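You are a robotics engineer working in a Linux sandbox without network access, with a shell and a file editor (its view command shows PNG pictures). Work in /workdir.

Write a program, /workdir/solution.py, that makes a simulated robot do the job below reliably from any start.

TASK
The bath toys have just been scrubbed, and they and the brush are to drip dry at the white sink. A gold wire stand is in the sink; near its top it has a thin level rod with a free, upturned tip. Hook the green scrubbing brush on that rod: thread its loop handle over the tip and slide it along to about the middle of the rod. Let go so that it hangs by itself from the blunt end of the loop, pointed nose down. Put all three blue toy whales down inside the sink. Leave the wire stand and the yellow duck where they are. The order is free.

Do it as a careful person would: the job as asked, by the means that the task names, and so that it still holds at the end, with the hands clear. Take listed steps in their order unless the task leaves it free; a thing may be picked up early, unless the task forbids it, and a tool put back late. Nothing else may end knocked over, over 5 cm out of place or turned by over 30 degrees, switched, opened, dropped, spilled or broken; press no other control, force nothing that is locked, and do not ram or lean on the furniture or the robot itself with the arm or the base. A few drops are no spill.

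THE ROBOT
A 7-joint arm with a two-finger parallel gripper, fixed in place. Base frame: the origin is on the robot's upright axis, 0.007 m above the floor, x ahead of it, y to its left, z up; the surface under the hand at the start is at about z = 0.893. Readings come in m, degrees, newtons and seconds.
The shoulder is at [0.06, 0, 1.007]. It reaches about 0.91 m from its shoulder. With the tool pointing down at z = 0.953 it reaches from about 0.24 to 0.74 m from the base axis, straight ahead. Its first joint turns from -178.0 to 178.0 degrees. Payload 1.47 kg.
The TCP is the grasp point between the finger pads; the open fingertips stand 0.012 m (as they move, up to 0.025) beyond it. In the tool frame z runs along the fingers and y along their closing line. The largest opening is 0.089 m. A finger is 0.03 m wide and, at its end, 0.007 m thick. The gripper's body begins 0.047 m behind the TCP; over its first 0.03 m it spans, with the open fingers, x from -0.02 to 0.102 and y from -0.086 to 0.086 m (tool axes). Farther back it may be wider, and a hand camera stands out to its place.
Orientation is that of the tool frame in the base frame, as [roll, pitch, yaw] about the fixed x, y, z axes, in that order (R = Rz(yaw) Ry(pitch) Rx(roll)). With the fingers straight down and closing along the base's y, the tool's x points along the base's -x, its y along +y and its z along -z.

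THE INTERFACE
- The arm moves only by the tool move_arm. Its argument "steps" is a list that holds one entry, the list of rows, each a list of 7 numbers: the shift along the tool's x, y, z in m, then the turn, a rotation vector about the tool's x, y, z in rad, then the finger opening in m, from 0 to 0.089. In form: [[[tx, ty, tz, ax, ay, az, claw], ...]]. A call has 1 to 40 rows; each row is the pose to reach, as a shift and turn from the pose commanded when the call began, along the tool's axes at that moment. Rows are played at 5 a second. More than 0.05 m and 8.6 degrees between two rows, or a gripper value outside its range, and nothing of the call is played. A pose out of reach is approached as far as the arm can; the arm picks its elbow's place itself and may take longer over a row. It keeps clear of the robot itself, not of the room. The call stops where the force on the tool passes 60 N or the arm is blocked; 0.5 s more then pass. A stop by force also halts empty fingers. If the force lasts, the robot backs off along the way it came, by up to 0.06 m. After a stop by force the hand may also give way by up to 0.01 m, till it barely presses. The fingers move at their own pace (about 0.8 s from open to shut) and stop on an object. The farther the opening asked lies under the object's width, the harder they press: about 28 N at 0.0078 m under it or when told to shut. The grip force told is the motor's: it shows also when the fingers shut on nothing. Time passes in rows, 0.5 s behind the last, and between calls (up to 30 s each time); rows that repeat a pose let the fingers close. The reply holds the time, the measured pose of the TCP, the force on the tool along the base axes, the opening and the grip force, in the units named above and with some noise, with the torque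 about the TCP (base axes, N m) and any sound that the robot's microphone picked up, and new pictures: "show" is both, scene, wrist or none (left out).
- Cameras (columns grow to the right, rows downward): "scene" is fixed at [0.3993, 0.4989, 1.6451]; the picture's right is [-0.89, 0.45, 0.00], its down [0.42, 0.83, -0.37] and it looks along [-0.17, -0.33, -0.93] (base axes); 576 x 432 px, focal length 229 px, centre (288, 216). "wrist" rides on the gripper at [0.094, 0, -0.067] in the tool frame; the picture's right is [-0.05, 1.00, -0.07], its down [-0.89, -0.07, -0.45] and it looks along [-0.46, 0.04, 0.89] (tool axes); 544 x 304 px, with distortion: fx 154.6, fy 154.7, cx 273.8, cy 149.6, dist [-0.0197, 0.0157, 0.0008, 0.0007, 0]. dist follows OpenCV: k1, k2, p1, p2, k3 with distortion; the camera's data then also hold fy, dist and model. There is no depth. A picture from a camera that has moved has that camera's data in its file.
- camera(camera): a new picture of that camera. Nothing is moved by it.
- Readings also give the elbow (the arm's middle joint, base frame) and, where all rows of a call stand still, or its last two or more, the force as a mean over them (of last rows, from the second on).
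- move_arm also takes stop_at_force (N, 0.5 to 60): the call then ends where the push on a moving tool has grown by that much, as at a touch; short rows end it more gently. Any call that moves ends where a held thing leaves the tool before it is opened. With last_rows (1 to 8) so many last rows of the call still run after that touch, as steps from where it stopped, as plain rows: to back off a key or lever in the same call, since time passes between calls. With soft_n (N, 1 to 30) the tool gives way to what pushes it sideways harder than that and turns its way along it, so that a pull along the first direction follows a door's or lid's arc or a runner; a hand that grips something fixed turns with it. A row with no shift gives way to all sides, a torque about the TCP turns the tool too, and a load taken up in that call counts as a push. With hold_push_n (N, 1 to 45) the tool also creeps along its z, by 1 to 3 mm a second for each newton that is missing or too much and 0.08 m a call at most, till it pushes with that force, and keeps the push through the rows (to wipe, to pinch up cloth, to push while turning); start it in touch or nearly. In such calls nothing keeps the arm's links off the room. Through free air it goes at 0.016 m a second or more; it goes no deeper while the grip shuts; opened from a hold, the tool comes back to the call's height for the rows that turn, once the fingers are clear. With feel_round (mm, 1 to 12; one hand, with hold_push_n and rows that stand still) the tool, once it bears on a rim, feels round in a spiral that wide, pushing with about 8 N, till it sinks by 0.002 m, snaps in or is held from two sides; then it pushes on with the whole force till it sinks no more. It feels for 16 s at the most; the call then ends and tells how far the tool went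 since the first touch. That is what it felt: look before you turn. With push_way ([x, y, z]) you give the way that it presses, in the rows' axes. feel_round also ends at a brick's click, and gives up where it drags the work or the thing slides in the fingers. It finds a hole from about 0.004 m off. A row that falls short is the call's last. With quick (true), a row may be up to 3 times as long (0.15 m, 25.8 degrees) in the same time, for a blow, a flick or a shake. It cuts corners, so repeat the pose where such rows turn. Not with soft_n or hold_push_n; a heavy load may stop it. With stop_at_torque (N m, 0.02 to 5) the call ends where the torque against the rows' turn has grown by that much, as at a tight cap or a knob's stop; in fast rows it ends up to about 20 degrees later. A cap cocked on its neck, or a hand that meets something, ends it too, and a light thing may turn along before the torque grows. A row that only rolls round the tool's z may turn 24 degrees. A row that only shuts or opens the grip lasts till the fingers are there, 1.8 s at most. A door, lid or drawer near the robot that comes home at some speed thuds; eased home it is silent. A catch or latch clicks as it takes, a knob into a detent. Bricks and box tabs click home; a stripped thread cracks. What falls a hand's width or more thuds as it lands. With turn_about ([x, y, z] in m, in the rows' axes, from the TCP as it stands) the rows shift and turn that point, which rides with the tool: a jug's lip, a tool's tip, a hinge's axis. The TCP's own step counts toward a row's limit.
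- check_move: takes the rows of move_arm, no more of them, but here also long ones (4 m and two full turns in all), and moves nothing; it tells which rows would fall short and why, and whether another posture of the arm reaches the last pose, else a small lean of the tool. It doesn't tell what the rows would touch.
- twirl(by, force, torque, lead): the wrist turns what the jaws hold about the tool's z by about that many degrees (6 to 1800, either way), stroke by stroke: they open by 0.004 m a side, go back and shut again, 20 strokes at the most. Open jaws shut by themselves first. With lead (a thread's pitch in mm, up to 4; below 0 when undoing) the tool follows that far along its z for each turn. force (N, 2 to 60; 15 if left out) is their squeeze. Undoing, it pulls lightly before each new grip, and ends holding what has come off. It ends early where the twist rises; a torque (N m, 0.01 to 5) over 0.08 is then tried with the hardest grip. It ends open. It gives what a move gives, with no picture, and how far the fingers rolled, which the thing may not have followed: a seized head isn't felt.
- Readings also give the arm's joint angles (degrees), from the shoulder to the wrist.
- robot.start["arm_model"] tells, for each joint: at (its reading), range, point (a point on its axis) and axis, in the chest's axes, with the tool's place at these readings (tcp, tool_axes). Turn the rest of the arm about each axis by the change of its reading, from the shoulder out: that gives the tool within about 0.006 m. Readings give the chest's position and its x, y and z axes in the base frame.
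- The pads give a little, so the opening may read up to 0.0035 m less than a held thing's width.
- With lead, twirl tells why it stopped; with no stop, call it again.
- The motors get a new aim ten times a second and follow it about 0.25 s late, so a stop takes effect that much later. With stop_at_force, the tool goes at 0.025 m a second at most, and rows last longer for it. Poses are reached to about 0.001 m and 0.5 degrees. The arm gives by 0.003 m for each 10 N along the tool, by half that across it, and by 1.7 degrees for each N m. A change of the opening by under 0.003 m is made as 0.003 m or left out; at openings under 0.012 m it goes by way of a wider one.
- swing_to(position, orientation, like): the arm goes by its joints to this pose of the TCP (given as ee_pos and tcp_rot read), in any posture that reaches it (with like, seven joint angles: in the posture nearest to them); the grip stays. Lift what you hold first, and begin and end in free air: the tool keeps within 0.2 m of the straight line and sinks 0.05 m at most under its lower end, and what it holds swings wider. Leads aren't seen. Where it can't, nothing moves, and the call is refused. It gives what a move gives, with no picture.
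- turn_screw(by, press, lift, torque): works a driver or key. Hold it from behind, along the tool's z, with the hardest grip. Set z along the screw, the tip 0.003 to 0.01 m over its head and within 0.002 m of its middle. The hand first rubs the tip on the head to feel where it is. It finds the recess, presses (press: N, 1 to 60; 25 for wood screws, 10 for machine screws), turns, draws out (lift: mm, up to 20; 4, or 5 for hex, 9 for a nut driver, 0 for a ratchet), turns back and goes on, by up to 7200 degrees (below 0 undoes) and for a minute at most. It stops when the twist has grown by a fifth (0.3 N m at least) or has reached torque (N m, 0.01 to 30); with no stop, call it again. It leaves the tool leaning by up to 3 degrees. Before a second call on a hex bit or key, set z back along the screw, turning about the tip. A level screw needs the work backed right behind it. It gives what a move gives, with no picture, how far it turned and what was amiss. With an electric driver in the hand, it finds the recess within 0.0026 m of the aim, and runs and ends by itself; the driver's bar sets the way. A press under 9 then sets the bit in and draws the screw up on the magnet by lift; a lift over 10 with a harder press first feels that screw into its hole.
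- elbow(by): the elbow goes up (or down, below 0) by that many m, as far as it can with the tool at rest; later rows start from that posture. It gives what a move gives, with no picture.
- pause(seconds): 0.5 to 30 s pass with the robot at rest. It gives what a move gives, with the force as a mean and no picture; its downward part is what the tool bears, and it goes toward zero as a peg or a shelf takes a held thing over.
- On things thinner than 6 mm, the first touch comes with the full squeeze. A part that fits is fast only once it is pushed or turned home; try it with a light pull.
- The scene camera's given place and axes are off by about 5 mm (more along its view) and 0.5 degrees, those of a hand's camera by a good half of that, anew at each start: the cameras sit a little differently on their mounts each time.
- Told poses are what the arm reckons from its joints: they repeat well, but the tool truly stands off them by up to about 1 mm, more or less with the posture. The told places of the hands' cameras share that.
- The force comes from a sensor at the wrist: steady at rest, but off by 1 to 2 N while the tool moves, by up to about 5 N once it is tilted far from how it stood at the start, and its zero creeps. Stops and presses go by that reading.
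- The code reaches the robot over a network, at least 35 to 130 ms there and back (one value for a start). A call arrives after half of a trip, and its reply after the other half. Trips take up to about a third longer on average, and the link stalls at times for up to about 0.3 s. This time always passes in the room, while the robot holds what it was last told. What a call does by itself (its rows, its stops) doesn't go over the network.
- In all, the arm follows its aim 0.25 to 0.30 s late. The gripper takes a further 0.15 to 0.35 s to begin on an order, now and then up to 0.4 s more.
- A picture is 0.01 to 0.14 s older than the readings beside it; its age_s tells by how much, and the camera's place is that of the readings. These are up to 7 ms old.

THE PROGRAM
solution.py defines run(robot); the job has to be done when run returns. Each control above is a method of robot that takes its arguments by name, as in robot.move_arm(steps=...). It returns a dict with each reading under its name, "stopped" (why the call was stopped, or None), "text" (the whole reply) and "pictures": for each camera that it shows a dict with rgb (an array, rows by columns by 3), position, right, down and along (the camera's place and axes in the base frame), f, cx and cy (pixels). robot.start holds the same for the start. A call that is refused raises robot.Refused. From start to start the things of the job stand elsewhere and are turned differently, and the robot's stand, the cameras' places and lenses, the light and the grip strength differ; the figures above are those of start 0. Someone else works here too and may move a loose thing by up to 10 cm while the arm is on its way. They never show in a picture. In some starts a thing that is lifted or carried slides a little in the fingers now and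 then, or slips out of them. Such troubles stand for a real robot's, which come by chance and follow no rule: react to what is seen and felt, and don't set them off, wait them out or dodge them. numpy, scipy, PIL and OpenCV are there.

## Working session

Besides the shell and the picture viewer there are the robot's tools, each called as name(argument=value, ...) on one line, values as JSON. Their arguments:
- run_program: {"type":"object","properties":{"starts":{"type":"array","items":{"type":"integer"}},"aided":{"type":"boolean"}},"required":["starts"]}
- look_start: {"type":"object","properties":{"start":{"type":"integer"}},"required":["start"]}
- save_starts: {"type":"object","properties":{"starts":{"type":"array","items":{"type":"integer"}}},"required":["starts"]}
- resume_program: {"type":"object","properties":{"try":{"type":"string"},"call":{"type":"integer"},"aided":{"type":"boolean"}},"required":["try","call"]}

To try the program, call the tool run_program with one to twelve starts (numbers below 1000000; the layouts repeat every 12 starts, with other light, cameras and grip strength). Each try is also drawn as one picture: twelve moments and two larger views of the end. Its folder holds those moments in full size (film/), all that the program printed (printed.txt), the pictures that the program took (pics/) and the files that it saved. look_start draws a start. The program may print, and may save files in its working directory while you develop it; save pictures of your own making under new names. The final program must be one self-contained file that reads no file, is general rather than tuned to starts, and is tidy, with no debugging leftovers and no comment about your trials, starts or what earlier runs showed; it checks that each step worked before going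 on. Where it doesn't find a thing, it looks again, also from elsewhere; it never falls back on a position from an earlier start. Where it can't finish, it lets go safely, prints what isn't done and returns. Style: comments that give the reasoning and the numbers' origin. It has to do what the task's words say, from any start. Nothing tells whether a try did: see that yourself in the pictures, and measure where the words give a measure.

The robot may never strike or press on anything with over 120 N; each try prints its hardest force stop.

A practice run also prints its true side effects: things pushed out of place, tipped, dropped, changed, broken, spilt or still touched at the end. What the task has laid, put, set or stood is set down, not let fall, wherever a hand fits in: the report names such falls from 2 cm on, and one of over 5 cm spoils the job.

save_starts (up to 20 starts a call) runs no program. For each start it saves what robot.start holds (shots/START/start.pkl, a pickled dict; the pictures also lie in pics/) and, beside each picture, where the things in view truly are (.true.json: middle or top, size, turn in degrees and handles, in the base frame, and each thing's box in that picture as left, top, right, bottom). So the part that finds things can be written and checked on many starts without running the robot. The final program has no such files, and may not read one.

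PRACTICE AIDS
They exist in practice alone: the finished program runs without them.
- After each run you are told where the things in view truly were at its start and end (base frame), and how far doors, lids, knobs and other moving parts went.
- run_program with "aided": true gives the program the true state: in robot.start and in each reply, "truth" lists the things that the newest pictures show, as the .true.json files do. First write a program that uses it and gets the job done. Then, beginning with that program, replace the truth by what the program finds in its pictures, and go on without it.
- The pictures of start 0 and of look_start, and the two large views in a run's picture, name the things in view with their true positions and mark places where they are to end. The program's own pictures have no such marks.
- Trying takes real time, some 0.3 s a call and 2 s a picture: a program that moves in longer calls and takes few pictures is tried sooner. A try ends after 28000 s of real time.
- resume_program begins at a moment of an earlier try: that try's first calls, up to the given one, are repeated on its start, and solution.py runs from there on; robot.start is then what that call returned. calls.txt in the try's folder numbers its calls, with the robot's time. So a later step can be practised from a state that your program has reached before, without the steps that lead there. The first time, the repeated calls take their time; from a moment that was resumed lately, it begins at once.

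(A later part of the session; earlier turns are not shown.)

run_program(starts=[136,137,138,139,140,141,142,143,144,145,146,147])

```text
start 136: the program ran to its end; ended at 305 s after 208 calls; force stops 0; side effects: none; picture: runs/038_start136/film.png
truly, at the start (base frame, m): scrubbing brush middle [0.621, -0.04, 0.937], turned -49.0 degrees; roll stand arm top [0.351, -0.458, 1.08], turned -118.0 degrees; toy whale middle [0.573, 0.142, 0.92], turned -107.0 degrees; utility sink middle [0.365, -0.639, 0.425], turned -129.0 degrees; toy whale middle [0.842, -0.095, 0.92], turned 53.0 degrees; toy whale middle [0.776, 0.087, 0.92], turned 7.0 degrees
truly, at the end (base frame, m): scrubbing brush middle [0.354, -0.452, 1.025], turned 62.0 degrees; roll stand arm top [0.351, -0.458, 1.08], turned -118.0 degrees; toy whale middle [0.229, -0.642, 0.57], turned -155.0 degrees; utility sink middle [0.365, -0.639, 0.425], turned -129.0 degrees; toy whale middle [0.237, -0.571, 0.57], turned -145.0 degrees; toy whale middle [0.138, -0.622, 0.57], turned 132.0 degrees; tap spout middle [0.491, -0.742, 1.125], turned to 0.0 degrees (shut 0.0, open 60.0); measuring jug middle [0.069, -0.978, 0.969], turned 171.0 degrees
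truly, parts that move: tap spout turns from 0 (shut) to 60 (open) degrees: 0 at the start, 0 to 0 on the way, 0 at the end; hot tap turns from 0 (shut) to 85 (open) degrees: 0 at the start, 0 to 0 on the way, 0 at the end
Looking again: the brush is not where it was.
The brush hangs on the rod and the whales are in the sink.

start 137: the program ran to its end; ended at 252 s after 162 calls; force stops 0; side effects: none; picture: runs/038_start137/film.png
truly, at the start (base frame, m): scrubbing brush middle [0.515, 0.052, 0.94], turned 15.0 degrees; roll stand arm top [0.517, -0.186, 1.083], turned -105.0 degrees; toy whale middle [0.517, 0.391, 0.921], turned -95.0 degrees; utility sink middle [0.64, -0.326, 0.428], turned -94.0 degrees; toy whale middle [0.48, 0.312, 0.921], turned -101.0 degrees; toy whale middle [0.339, 0.228, 0.921], turned -168.0 degrees; saline bottle flip lid middle [0.509, 0.204, 1.005], turned to -0.0 degrees (shut 0.0, open 150.0); saline bottle middle [0.509, 0.204, 0.95], turned -162.0 degrees
truly, at the end (base frame, m): scrubbing brush middle [0.52, -0.181, 1.028], turned 74.0 degrees; roll stand arm top [0.517, -0.186, 1.083], turned -105.0 degrees; toy whale middle [0.662, -0.403, 0.571], turned -84.0 degrees; utility sink middle [0.64, -0.326, 0.428], turned -94.0 degrees; toy whale middle [0.596, -0.474, 0.571], turned -157.0 degrees; toy whale middle [0.524, -0.412, 0.571], turned -95.0 degrees; tap spout middle [0.802, -0.336, 1.128], turned to 0.0 degrees (shut 0.0, open 60.0)
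truly, parts that move: saline bottle flip lid turns from 0 (shut) to 150 (open) degrees: -0 at the start, -0 to -0 on the way, -0 at the end; tap spout turns from 0 (shut) to 60 (open) degrees: 0 at the start, 0 to 0 on the way, 0 at the end; hot tap turns from 0 (shut) to 85 (open) degrees: 0 at the start, 0 to 0 on the way, 0 at the end; cold tap turns from 0 (shut) to 85 (open) degrees: -0 at the start, -0 to -0 on the way, -0 at the end
The brush hangs on the rod and the whales are in the sink.

start 138: the program ran to its end; ended at 252 s after 162 calls; force stops 0; side effects: none; picture: runs/038_start138/film.png
truly, at the start (base frame, m): scrubbing brush middle [0.426, 0.064, 0.951], turned -75.0 degrees; roll stand arm top [0.536, -0.178, 1.094], turned -76.0 degrees; toy whale middle [0.564, 0.324, 0.935], turned -116.0 degrees; utility sink middle [0.683, -0.313, 0.439], turned -90.0 degrees; toy whale middle [0.601, 0.21, 0.935], turned -123.0 degrees; toy whale middle [0.6, 0.127, 0.935], turned -177.0 degrees
truly, at the end (base frame, m): scrubbing brush middle [0.535, -0.173, 1.039], turned 104.0 degrees; roll stand arm top [0.536, -0.178, 1.094], turned -76.0 degrees; toy whale middle [0.493, -0.396, 0.585], turned -73.0 degrees; utility sink middle [0.683, -0.313, 0.439], turned -90.0 degrees; toy whale middle [0.634, -0.413, 0.585], turned -75.0 degrees; toy whale middle [0.557, -0.417, 0.585], turned -26.0 degrees; tap spout middle [0.846, -0.311, 1.139], turned to 0.0 degrees (shut 0.0, open 60.0); measuring jug middle [0.673, -0.762, 0.983], turned -150.0 degrees
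truly, parts that move: tap spout turns from 0 (shut) to 60 (open) degrees: 0 at the start, 0 to 0 on the way, 0 at the end; hot tap turns from 0 (shut) to 85 (open) degrees: 0 at the start, 0 to 0 on the way, 0 at the end; hand soap pump slides from 0 (shut) to 12 (open) mm: -0 at the start, -0 to -0 on the way, -0 at the end; cold tap turns from 0 (shut) to 85 (open) degrees: -0 at the start, -0 to -0 on the way, -0 at the end
The brush hangs on the rod and the whales are in the sink.

start 139: the program ran to its end; ended at 320 s after 206 calls; force stops 0; side effects: none; picture: runs/038_start139/film.png
truly, at the start (base frame, m): scrubbing brush middle [0.299, 0.433, 0.944], turned -27.0 degrees; roll stand arm top [0.505, 0.235, 1.087], turned -44.0 degrees; toy whale middle [0.203, 0.645, 0.928], turned 106.0 degrees; utility sink middle [0.703, 0.21, 0.432], turned -51.0 degrees; toy whale middle [0.169, 0.843, 0.928], turned -20.0 degrees; toy whale middle [0.108, 0.726, 0.928], turned 164.0 degrees
truly, at the end (base frame, m): scrubbing brush middle [0.501, 0.24, 1.032], turned 134.0 degrees; roll stand arm top [0.505, 0.235, 1.087], turned -44.0 degrees; toy whale middle [0.65, 0.035, 0.578], turned -67.0 degrees; utility sink middle [0.703, 0.21, 0.432], turned -51.0 degrees; toy whale middle [0.655, -0.044, 0.578], turned 172.0 degrees; toy whale middle [0.773, 0.104, 0.578], turned 72.0 degrees; tap spout middle [0.83, 0.312, 1.132], turned to 0.0 degrees (shut 0.0, open 60.0)
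truly, parts that move: tap spout turns from 0 (shut) to 60 (open) degrees: 0 at the start, 0 to 0 on the way, 0 at the end; shampoo bottle flip lid turns from 0 (shut) to 150 (open) degrees: -0 at the start, -0 to -0 on the way, -0 at the end; hot tap turns from 0 (shut) to 85 (open) degrees: 0 at the start, 0 to 0 on the way, 0 at the end
Looking again: the brush has slipped out.
The brush hangs on the rod and the whales are in the sink.

start 140: the program ran to its end; ended at 258 s after 163 calls; force stops 0; side effects: none; picture: runs/038_start140/film.png
truly, at the start (base frame, m): scrubbing brush middle [0.573, 0.051, 0.947], turned 38.0 degrees; roll stand arm top [0.478, -0.162, 1.089], turned -88.0 degrees; toy whale middle [0.514, 0.364, 0.929], turned -96.0 degrees; utility sink middle [0.608, -0.325, 0.435], turned -95.0 degrees; toy whale middle [0.578, 0.503, 0.929], turned 11.0 degrees; toy whale middle [0.634, 0.304, 0.929], turned 0.0 degrees
truly, at the end (base frame, m): scrubbing brush middle [0.478, -0.156, 1.034], turned 90.0 degrees; toy whale middle [0.488, -0.438, 0.579], turned 166.0 degrees; utility sink middle [0.608, -0.325, 0.435], turned -95.0 degrees; toy whale middle [0.399, -0.436, 0.579], turned 112.0 degrees; toy whale middle [0.574, -0.411, 0.579], turned 0.0 degrees; tap spout middle [0.77, -0.34, 1.135], turned to 0.0 degrees (shut 0.0, open 60.0); measuring jug middle [0.553, -0.772, 0.979], turned -155.0 degrees
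truly, parts that move: serum bottle flip lid turns from 0 (shut) to 150 (open) degrees: -0 at the start, -0 to -0 on the way, -0 at the end; tap spout turns from 0 (shut) to 60 (open) degrees: 0 at the start, 0 to 0 on the way, 0 at the end; hot tap turns from 0 (shut) to 85 (open) degrees: 0 at the start, 0 to 0 on the way, 0 at the end; cold tap turns from 0 (shut) to 85 (open) degrees: -0 at the start, -0 to -0 on the way, -0 at the end; second counter drawer slides from 0 (shut) to 390 (open) mm: 0 at the start, 0 to 0 on the way, 0 at the end
The brush hangs on the rod and the whales are in the sink.

start 141: the program ran to its end; ended at 306 s after 199 calls; force stops 0; side effects: none; picture: runs/038_start141/film.png
truly, at the start (base frame, m): scrubbing brush middle [0.443, 0.229, 0.933], turned 145.0 degrees; roll stand arm top [0.485, -0.191, 1.075], turned -85.0 degrees; toy whale middle [0.546, 0.496, 0.917], turned -95.0 degrees; utility sink middle [0.613, -0.355, 0.421], turned -96.0 degrees; toy whale middle [0.582, 0.355, 0.917], turned -85.0 degrees; toy whale middle [0.405, 0.471, 0.917], turned -125.0 degrees; hand soap pump middle [0.739, 0.411, 1.055], slid to -0.0 (shut 0.0, open 0.012); laundry capsule middle [0.714, 0.192, 0.905], turned 79.0 degrees; rubber duck middle [0.467, 0.562, 0.912], turned 84.0 degrees; laundry capsule middle [0.709, 0.147, 0.905], turned 79.0 degrees
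truly, at the end (base frame, m): scrubbing brush middle [0.486, -0.185, 1.021], turned 95.0 degrees; roll stand arm top [0.485, -0.191, 1.075], turned -85.0 degrees; toy whale middle [0.617, -0.441, 0.567], turned -98.0 degrees; utility sink middle [0.613, -0.355, 0.421], turned -96.0 degrees; toy whale middle [0.499, -0.508, 0.567], turned -72.0 degrees; toy whale middle [0.513, -0.422, 0.567], turned -151.0 degrees; tap spout middle [0.775, -0.372, 1.121], turned to 0.0 degrees (shut 0.0, open 60.0)
truly, parts that move: hand soap pump slides from 0 (shut) to 12 (open) mm: -0 at the start, -0 to -0 on the way, -0 at the end; tap spout turns from 0 (shut) to 60 (open) degrees: 0 at the start, 0 to 0 on the way, 0 at the end; hot tap turns from 0 (shut) to 85 (open) degrees: 0 at the start, 0 to 0 on the way, 0 at the end; second counter drawer slides from 0 (shut) to 390 (open) mm: 0 at the start, 0 to 0 on the way, 0 at the end; shower gel bottle flip lid turns from 0 (shut) to 150 (open) degrees: -0 at the start, -0 to -0 on the way, -0 at the end
Looking again: the brush is not where it was.
The brush hangs on the rod and the whales are in the sink.

start 142: the program ran to its end; ended at 330 s after 169 calls; force stops 0; side effects: none; picture: runs/038_start142/film.png
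truly, at the start (base frame, m): scrubbing brush middle [0.539, -0.026, 0.937], turned 155.0 degrees; roll stand arm top [0.467, -0.403, 1.08], turned -103.0 degrees; toy whale middle [0.334, 0.102, 0.918], turned 91.0 degrees; utility sink middle [0.578, -0.55, 0.426], turned -96.0 degrees; toy whale middle [0.566, 0.318, 0.918], turned 78.0 degrees; toy whale middle [0.686, 0.354, 0.918], turned -2.0 degrees; sun lotion bottle flip lid middle [0.468, 0.203, 0.992], turned to -0.0 degrees (shut 0.0, open 150.0)
truly, at the end (base frame, m): scrubbing brush middle [0.468, -0.397, 1.025], turned 76.0 degrees; toy whale middle [0.337, -0.639, 0.566], turned 177.0 degrees; utility sink middle [0.578, -0.55, 0.426], turned -96.0 degrees; toy whale middle [0.349, -0.591, 0.567], turned 92.0 degrees; toy whale middle [0.401, -0.697, 0.567], turned 118.0 degrees; tap spout middle [0.74, -0.568, 1.126], turned to 0.0 degrees (shut 0.0, open 60.0)
truly, parts that move: sun lotion bottle flip lid turns from 0 (shut) to 150 (open) degrees: -0 at the start, -0 to -0 on the way, -0 at the end; toilet gel bottle flip lid turns from 0 (shut) to 150 (open) degrees: -0 at the start, -0 to -0 on the way, -0 at the end; tap spout turns from 0 (shut) to 60 (open) degrees: 0 at the start, 0 to 0 on the way, 0 at the end; hand soap pump slides from 0 (shut) to 12 (open) mm: -0 at the start, -0 to -0 on the way, -0 at the end; hot tap turns from 0 (shut) to 85 (open) degrees: 0 at the start, 0 to 0 on the way, 0 at the end; washing machine soap drawer slides from 0 (shut) to 200 (open) mm: 0 at the start, 0 to 0 on the way, 0 at the end; washing machine program dial turns from 0 (shut) to 315 (open) degrees: -0 at the start, -0 to -0 on the way, -0 at the end; tumble dryer start button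 slides from 0 (shut) to 2 (open) mm: -0 at the start, -0 to -0 on the way, -0 at the end
The brush hangs on the rod and the whales are in the sink.

start 143: the program ran to its end; ended at 708 s after 472 calls; force stops 0; side effects: serum0 tipped; picture: runs/038_start143/film.png
truly, at the start (base frame, m): scrubbing brush middle [0.616, 0.127, 0.948], turned 100.0 degrees; roll stand arm top [0.568, -0.148, 1.09], turned -81.0 degrees; toy whale middle [0.547, 0.25, 0.931], turned -155.0 degrees; utility sink middle [0.697, -0.275, 0.436], turned -88.0 degrees; toy whale middle [0.529, 0.4, 0.931], turned -21.0 degrees; toy whale middle [0.406, 0.267, 0.931], turned 123.0 degrees
truly, at the end (base frame, m): scrubbing brush middle [0.457, -0.197, 0.598], turned -75.0 degrees; roll stand arm top [0.572, -0.15, 1.09], turned -79.0 degrees; toy whale middle [0.642, -0.394, 0.581], turned 18.0 degrees; utility sink middle [0.697, -0.275, 0.436], turned -88.0 degrees; toy whale middle [0.581, -0.465, 0.581], turned -39.0 degrees; toy whale middle [0.546, -0.4, 0.581], turned 80.0 degrees; tap spout middle [0.86, -0.269, 1.136], turned to 0.0 degrees (shut 0.0, open 60.0); measuring jug middle [0.701, -0.725, 0.98], turned -148.0 degrees
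truly, parts that move: self tan bottle flip lid turns from 0 (shut) to 150 (open) degrees: -0 at the start, -0 to -0 on the way, -0 at the end; tap spout turns from 0 (shut) to 60 (open) degrees: 0 at the start, 0 to 0 on the way, 0 at the end; hand soap pump slides from 0 (shut) to 12 (open) mm: -0 at the start, -0 to -0 on the way, -0 at the end; hot tap turns from 0 (shut) to 85 (open) degrees: 0 at the start, 0 to 0 on the way, 0 at the end; cold tap turns from 0 (shut) to 85 (open) degrees: -0 at the start, -0 to -0 on the way, -0 at the end; second counter drawer slides from 0 (shut) to 390 (open) mm: 0 at the start, 0 to 0 on the way, 0 at the end; serum bottle flip lid turns from 0 (shut) to 150 (open) degrees: -0 at the start, -0 to -0 on the way, -0 at the end
Looking again: the brush has slipped out.
Looking again: the brush has slipped out.
Looking again: there is no room to move the brush.
Looking again: the hand was stopped in the sink.
Looking again: there is no room to move the brush.
Looking again: there is no room to move the brush.
Looking again: there is no room to move the brush.
Looking again: there is no room to move the brush.
Looking again: there is no room to move the brush.
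Looking again: there is no room to move the brush.
Looking again: there is no room to move the brush.
Not done: the brush does not hang at the middle of the rod.

start 144: the program ran to its end; ended at 261 s after 161 calls; force stops 0; side effects: none; picture: runs/038_start144/film.png
truly, at the start (base frame, m): scrubbing brush middle [0.359, 0.14, 0.935], turned 82.0 degrees; roll stand arm top [0.518, -0.125, 1.078], turned -86.0 degrees; toy whale middle [0.351, 0.616, 0.918], turned -67.0 degrees; utility sink middle [0.653, -0.251, 0.423], turned -83.0 degrees; toy whale middle [0.548, 0.222, 0.918], turned 127.0 degrees; toy whale middle [0.527, 0.497, 0.918], turned -70.0 degrees; shower gel bottle flip lid middle [0.274, 0.329, 1.08], turned to -0.0 degrees (shut 0.0, open 150.0); shower gel bottle middle [0.274, 0.329, 0.985], turned 128.0 degrees; rubber duck middle [0.313, 0.531, 0.914], turned 97.0 degrees; laundry capsule middle [0.624, 0.355, 0.907], turned 96.0 degrees; laundry capsule middle [0.631, 0.306, 0.907], turned 92.0 degrees; laundry capsule middle [0.636, 0.258, 0.907], turned 92.0 degrees
truly, at the end (base frame, m): scrubbing brush middle [0.517, -0.12, 1.023], turned 95.0 degrees; roll stand arm top [0.518, -0.125, 1.078], turned -86.0 degrees; toy whale middle [0.524, -0.437, 0.568], turned 130.0 degrees; utility sink middle [0.653, -0.251, 0.423], turned -83.0 degrees; toy whale middle [0.623, -0.378, 0.568], turned 54.0 degrees; toy whale middle [0.505, -0.372, 0.568], turned 134.0 degrees; tap spout middle [0.815, -0.232, 1.123], turned to 0.0 degrees (shut 0.0, open 60.0); measuring jug middle [0.694, -0.7, 0.967], turned -143.0 degrees
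truly, parts that move: shower gel bottle flip lid turns from 0 (shut) to 150 (open) degrees: -0 at the start, -0 to -0 on the way, -0 at the end; tap spout turns from 0 (shut) to 60 (open) degrees: 0 at the start, 0 to 0 on the way, 0 at the end; hot tap turns from 0 (shut) to 85 (open) degrees: 0 at the start, 0 to 0 on the way, 0 at the end; cold tap turns from 0 (shut) to 85 (open) degrees: -0 at the start, -0 to -0 on the way, -0 at the end
The brush hangs on the rod and the whales are in the sink.

start 145: the program ran to its end; ended at 245 s after 163 calls; force stops 0; side effects: none; picture: runs/038_start145/film.png
truly, at the start (base frame, m): scrubbing brush middle [0.601, 0.104, 0.944], turned 93.0 degrees; roll stand arm top [0.542, -0.164, 1.086], turned -71.0 degrees; toy whale middle [0.511, 0.395, 0.928], turned 117.0 degrees; utility sink middle [0.693, -0.304, 0.432], turned -87.0 degrees; toy whale middle [0.531, 0.242, 0.928], turned 12.0 degrees; toy whale middle [0.575, 0.54, 0.928], turned 95.0 degrees; travel wash bottle flip lid middle [0.364, 0.171, 1.07], turned to -0.0 degrees (shut 0.0, open 150.0); travel wash bottle middle [0.364, 0.171, 0.984], turned -169.0 degrees
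truly, at the end (base frame, m): scrubbing brush middle [0.54, -0.159, 1.032], turned 109.0 degrees; roll stand arm top [0.542, -0.164, 1.086], turned -71.0 degrees; toy whale middle [0.542, -0.471, 0.578], turned 117.0 degrees; utility sink middle [0.693, -0.304, 0.432], turned -87.0 degrees; toy whale middle [0.614, -0.401, 0.578], turned 5.0 degrees; toy whale middle [0.523, -0.392, 0.578], turned 165.0 degrees; tap spout middle [0.855, -0.296, 1.132], turned to 0.0 degrees (shut 0.0, open 60.0)
truly, parts that move: travel wash bottle flip lid turns from 0 (shut) to 150 (open) degrees: -0 at the start, -0 to -0 on the way, -0 at the end; tap spout turns from 0 (shut) to 60 (open) degrees: 0 at the start, 0 to 0 on the way, 0 at the end; hand soap pump slides from 0 (shut) to 12 (open) mm: -0 at the start, -0 to -0 on the way, -0 at the end; hot tap turns from 0 (shut) to 85 (open) degrees: 0 at the start, 0 to 0 on the way, 0 at the end; cold tap turns from 0 (shut) to 85 (open) degrees: -0 at the start, -0 to -0 on the way, -0 at the end; second counter drawer slides from 0 (shut) to 390 (open) mm: 0 at the start, 0 to 0 on the way, 0 at the end
The brush hangs on the rod and the whales are in the sink.

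start 146: the program ran to its end; ended at 257 s after 164 calls; force stops 0; side effects: none; picture: runs/038_start146/film.png
truly, at the start (base frame, m): scrubbing brush middle [0.47, 0.209, 0.94], turned 138.0 degrees; roll stand arm top [0.5, -0.152, 1.082], turned -72.0 degrees; toy whale middle [0.296, 0.299, 0.923], turned 132.0 degrees; utility sink middle [0.644, -0.264, 0.428], turned -85.0 degrees; toy whale middle [0.427, 0.402, 0.923], turned 49.0 degrees; toy whale middle [0.529, 0.422, 0.923], turned 94.0 degrees; laundry capsule middle [0.632, 0.293, 0.912], turned 91.0 degrees; laundry capsule middle [0.637, 0.245, 0.912], turned 90.0 degrees; rubber duck middle [0.327, 0.521, 0.919], turned 95.0 degrees; laundry capsule middle [0.627, 0.341, 0.912], turned 94.0 degrees; laundry capsule middle [0.641, 0.197, 0.912], turned 88.0 degrees; lid middle [0.696, 0.516, 1.111], turned -64.0 degrees; capsule tub middle [0.681, 0.272, 0.924], turned -85.0 degrees; laundry capsule middle [0.68, 0.298, 0.912], turned 88.0 degrees; laundry capsule middle [0.684, 0.25, 0.912], turned 97.0 degrees; laundry capsule middle [0.675, 0.346, 0.912], turned 91.0 degrees
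truly, at the end (base frame, m): scrubbing brush middle [0.497, -0.147, 1.028], turned 106.0 degrees; toy whale middle [0.545, -0.348, 0.573], turned -38.0 degrees; utility sink middle [0.644, -0.264, 0.428], turned -85.0 degrees; toy whale middle [0.615, -0.391, 0.573], turned -61.0 degrees; toy whale middle [0.514, -0.437, 0.573], turned -84.0 degrees; tap spout middle [0.806, -0.249, 1.128], turned to 0.0 degrees (shut 0.0, open 60.0); measuring jug middle [0.672, -0.713, 0.972], turned -145.0 degrees
truly, parts that move: tap spout turns from 0 (shut) to 60 (open) degrees: 0 at the start, 0 to 0 on the way, 0 at the end; hot tap turns from 0 (shut) to 85 (open) degrees: 0 at the start, 0 to 0 on the way, 0 at the end; cold tap turns from 0 (shut) to 85 (open) degrees: -0 at the start, -0 to -0 on the way, -0 at the end; second counter drawer slides from 0 (shut) to 390 (open) mm: 0 at the start, 0 to 0 on the way, 0 at the end
The brush hangs on the rod and the whales are in the sink.

start 147: the program ran to its end; ended at 263 s after 158 calls; force stops 0; side effects: none; picture: runs/038_start147/film.png
truly, at the start (base frame, m): scrubbing brush middle [0.466, 0.088, 0.932], turned -72.0 degrees; roll stand arm top [0.474, -0.139, 1.075], turned -72.0 degrees; toy whale middle [0.327, 0.159, 0.915], turned 123.0 degrees; utility sink middle [0.617, -0.28, 0.42], turned -92.0 degrees; toy whale middle [0.328, 0.599, 0.915], turned 112.0 degrees; toy whale middle [0.539, 0.388, 0.915], turned -123.0 degrees
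truly, at the end (base frame, m): scrubbing brush middle [0.469, -0.135, 1.02], turned 108.0 degrees; toy whale middle [0.547, -0.376, 0.565], turned -42.0 degrees; utility sink middle [0.617, -0.28, 0.42], turned -92.0 degrees; toy whale middle [0.471, -0.313, 0.565], turned 66.0 degrees; toy whale middle [0.469, -0.406, 0.565], turned 145.0 degrees; tap spout middle [0.78, -0.286, 1.12], turned to 0.0 degrees (shut 0.0, open 60.0)
truly, parts that move: tap spout turns from 0 (shut) to 60 (open) degrees: 0 at the start, 0 to 0 on the way, 0 at the end; hot tap turns from 0 (shut) to 85 (open) degrees: 0 at the start, 0 to 0 on the way, 0 at the end
The brush hangs on the rod and the whales are in the sink.
```

```bash
cd /workdir && cp solution.py dev/solution_038.py && cp -r dev/parts dev/parts_038 && wc -l solution.py && ls runs/038_start143 && cat runs/038_start143/printed.txt && cat runs/038_start143/calls.txt | head -250
```

```text
1558 solution.py
calls.txt
film
film.png
pics
printed.txt
solution.py
Looking again: the brush has slipped out.
Looking again: the brush has slipped out.
Looking again: there is no room to move the brush.
Looking again: the hand was stopped in the sink.
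Looking again: there is no room to move the brush.
Looking again: there is no room to move the brush.
Looking again: there is no room to move the brush.
Looking again: there is no room to move the brush.
Looking again: there is no room to move the brush.
Looking again: there is no room to move the brush.
Looking again: there is no room to move the brush.
Not done: the brush does not hang at the middle of the rod.
1 0.1 s camera
2 1.1 s move_arm
3 4.0 s swing_to
4 4.2 s camera
5 6.5 s swing_to
6 6.6 s camera
7 8.4 s swing_to
8 8.5 s camera
9 10.9 s swing_to
10 11.1 s camera
11 15.6 s swing_to
12 15.7 s camera
13 17.6 s swing_to
14 17.8 s camera
15 19.2 s swing_to
16 19.3 s camera
17 21.8 s swing_to
18 21.9 s camera
19 24.0 s swing_to
20 24.1 s camera
21 25.4 s swing_to
22 25.5 s camera
23 30.4 s swing_to
24 30.5 s camera
25 31.7 s swing_to
26 31.8 s camera
27 33.0 s swing_to
28 33.1 s camera
29 35.0 s swing_to
30 35.1 s camera
31 36.3 s swing_to
32 36.4 s camera
33 37.6 s swing_to
34 37.7 s camera
35 39.0 s swing_to
36 39.1 s camera
37 57.7 s move_arm
38 59.5 s swing_to
39 62.0 s swing_to
40 62.1 s camera
41 63.8 s move_arm
42 63.9 s camera
43 66.4 s move_arm
44 66.5 s camera
45 68.5 s move_arm
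46 68.6 s camera
47 70.7 s move_arm
48 72.5 s move_arm
49 73.7 s move_arm
50 75.7 s swing_to
51 77.5 s swing_to
52 79.8 s move_arm
53 80.6 s swing_to
54 80.7 s camera
55 81.9 s swing_to
56 82.0 s camera
57 83.6 s swing_to
58 83.7 s camera
59 85.4 s swing_to
60 85.5 s camera
61 86.8 s swing_to
62 86.9 s camera
63 88.8 s swing_to
64 88.9 s camera
65 93.8 s swing_to
66 94.0 s camera
67 95.2 s swing_to
68 95.3 s camera
69 97.2 s swing_to
70 97.3 s camera
71 98.5 s swing_to
72 98.6 s camera
73 100.6 s swing_to
74 100.7 s camera
75 101.8 s swing_to
76 102.0 s camera
77 103.2 s swing_to
78 103.3 s camera
79 113.9 s move_arm
80 116.9 s swing_to
81 118.3 s swing_to
82 118.4 s camera
83 120.0 s move_arm
84 120.2 s camera
85 122.6 s move_arm
86 122.7 s camera
87 124.6 s move_arm
88 124.7 s camera
89 126.6 s move_arm
90 128.2 s move_arm
91 130.2 s swing_to
92 131.4 s move_arm
93 133.2 s swing_to
94 135.8 s swing_to
95 138.8 s move_arm
96 139.7 s swing_to
97 139.8 s camera
98 140.9 s swing_to
99 141.0 s camera
100 142.5 s swing_to
101 142.7 s camera
102 144.2 s swing_to
103 144.3 s camera
104 145.7 s swing_to
105 145.8 s camera
106 147.1 s swing_to
107 147.2 s camera
108 151.3 s swing_to
109 151.4 s camera
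110 152.6 s swing_to
111 152.7 s camera
112 154.6 s swing_to
113 154.7 s camera
114 155.9 s swing_to
115 156.0 s camera
116 157.2 s swing_to
117 157.3 s camera
118 158.6 s swing_to
119 158.7 s camera
120 159.9 s swing_to
121 160.1 s camera
122 173.9 s swing_to
123 175.2 s move_arm
124 176.2 s swing_to
125 176.3 s camera
126 177.5 s swing_to
127 177.6 s camera
128 179.1 s swing_to
129 179.2 s camera
130 180.9 s swing_to
131 181.1 s camera
132 183.1 s swing_to
133 183.2 s camera
134 184.5 s swing_to
135 184.6 s camera
136 189.5 s swing_to
137 189.6 s camera
138 191.6 s swing_to
139 191.7 s camera
140 192.9 s swing_to
141 193.1 s camera
142 194.2 s swing_to
143 194.3 s camera
144 195.5 s swing_to
145 195.6 s camera
146 197.6 s swing_to
147 197.7 s camera
148 198.8 s swing_to
149 198.9 s camera
150 211.8 s move_arm
151 213.8 s swing_to
152 215.8 s swing_to
153 215.9 s camera
154 217.6 s move_arm
155 217.7 s camera
156 220.2 s move_arm
157 220.3 s camera
158 222.1 s move_arm
159 222.3 s camera
160 224.7 s move_arm
161 226.3 s move_arm
162 229.7 s swing_to
163 232.2 s swing_to
164 236.1 s move_arm
165 237.7 s move_arm
166 240.8 s move_arm
167 242.6 s move_arm
168 245.2 s move_arm
169 245.4 s camera
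170 249.2 s move_arm
171 254.3 s move_arm
172 255.7 s swing_to
173 257.7 s swing_to
174 261.5 s swing_to
175 261.6 s camera
176 262.5 s move_arm
177 262.6 s camera
178 265.1 s move_arm
179 265.2 s camera
180 267.1 s move_arm
181 267.2 s camera
182 269.6 s move_arm
183 271.2 s move_arm
184 277.2 s swing_to
185 278.9 s swing_to
186 282.9 s move_arm
187 284.3 s move_arm
188 287.4 s move_arm
189 289.2 s move_arm
190 291.1 s move_arm
191 291.2 s camera
192 294.9 s move_arm
193 302.2 s move_arm
194 303.8 s swing_to
195 306.3 s swing_to
196 309.1 s swing_to
197 311.9 s swing_to
198 312.0 s camera
199 312.9 s move_arm
200 313.0 s camera
201 315.5 s move_arm
202 315.6 s camera
203 317.5 s move_arm
204 317.6 s camera
205 319.5 s move_arm
206 321.1 s move_arm
207 325.1 s swing_to
208 328.2 s swing_to
209 330.0 s swing_to
210 332.1 s swing_to
211 336.5 s move_arm
212 340.7 s move_arm
213 341.9 s move_arm
214 344.0 s swing_to
215 346.1 s swing_to
216 349.0 s swing_to
217 350.9 s swing_to
218 353.8 s swing_to
219 357.0 s move_arm
220 360.1 s move_arm
221 361.9 s move_arm
222 363.6 s move_arm
223 366.8 s swing_to
224 369.3 s swing_to
225 371.7 s move_arm
226 372.5 s swing_to
227 372.6 s camera
228 374.6 s swing_to
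229 374.7 s camera
230 376.0 s swing_to
231 376.1 s camera
232 378.6 s swing_to
233 378.7 s camera
234 380.8 s swing_to
235 380.9 s camera
236 382.1 s swing_to
237 382.2 s camera
238 387.1 s swing_to
239 387.2 s camera
240 389.1 s swing_to
241 389.3 s camera
242 390.4 s swing_to
243 390.5 s camera
244 391.7 s swing_to
245 391.8 s camera
246 393.0 s swing_to
247 393.1 s camera
248 394.4 s swing_to
249 394.5 s camera
250 395.8 s swing_to
```

View /workdir/runs/038_start143/film.png

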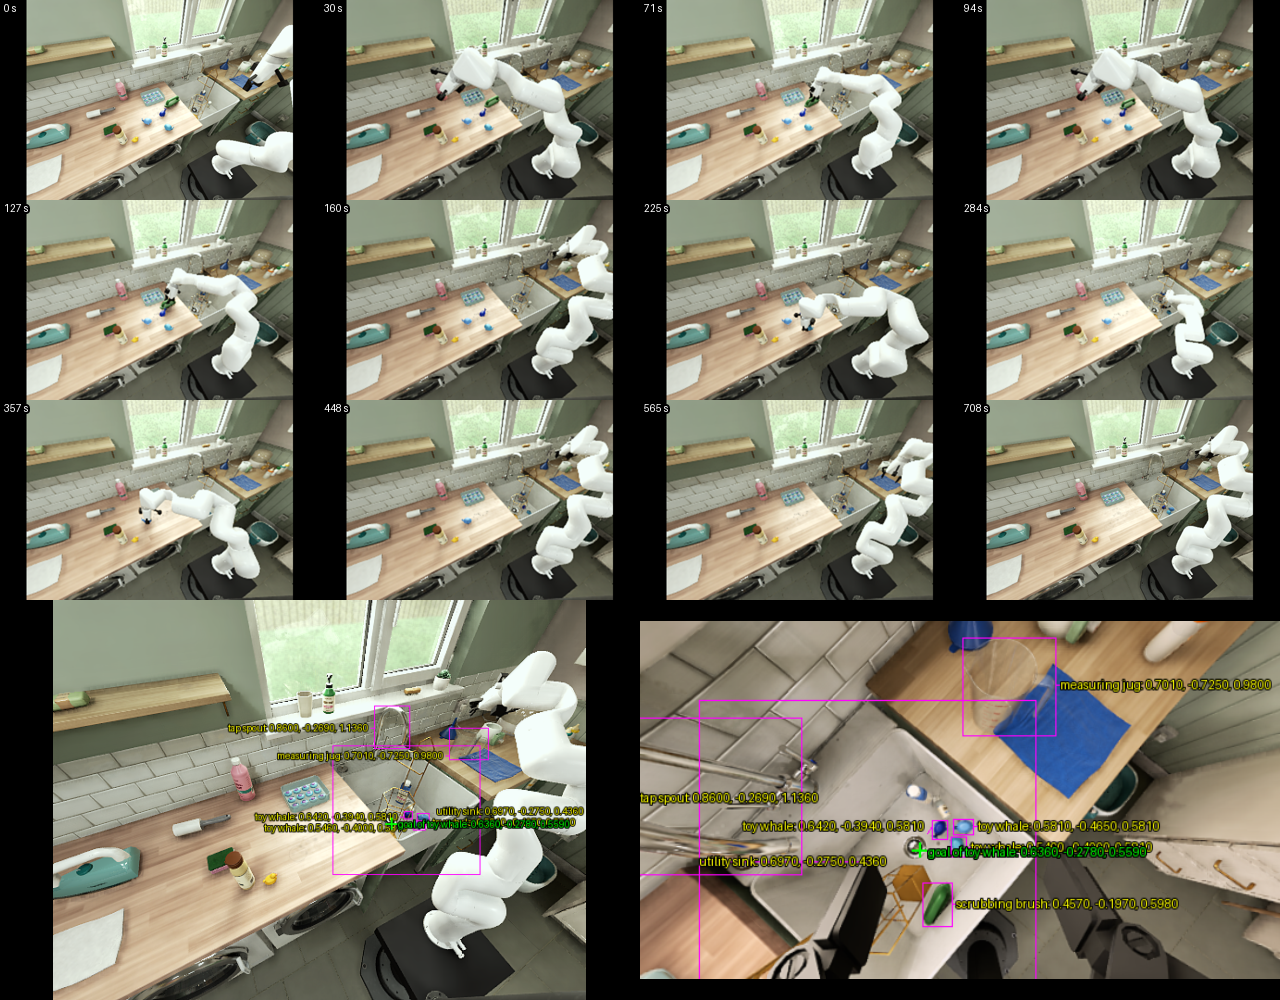

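```bash
cd /workdir && ls runs/038_start143/film && ls runs/038_start143/pics | head -20 && ls runs/038_start143/pics | wc -l
```

```text
00_0s.png
01_30s.png
02_71s.png
03_94s.png
04_127s.png
05_160s.png
06_225s.png
07_284s.png
08_357s.png
09_448s.png
10_565s.png
11_708s.png
000_scene.json
000_scene.png
000_wrist.json
000_wrist.png
001_wrist.json
001_wrist.png
004_wrist.json
004_wrist.png
007_wrist.json
007_wrist.png
009_wrist.json
009_wrist.png
011_wrist.json
011_wrist.png
014_wrist.json
014_wrist.png
016_wrist.json
016_wrist.png
018_wrist.json
018_wrist.png
380
```

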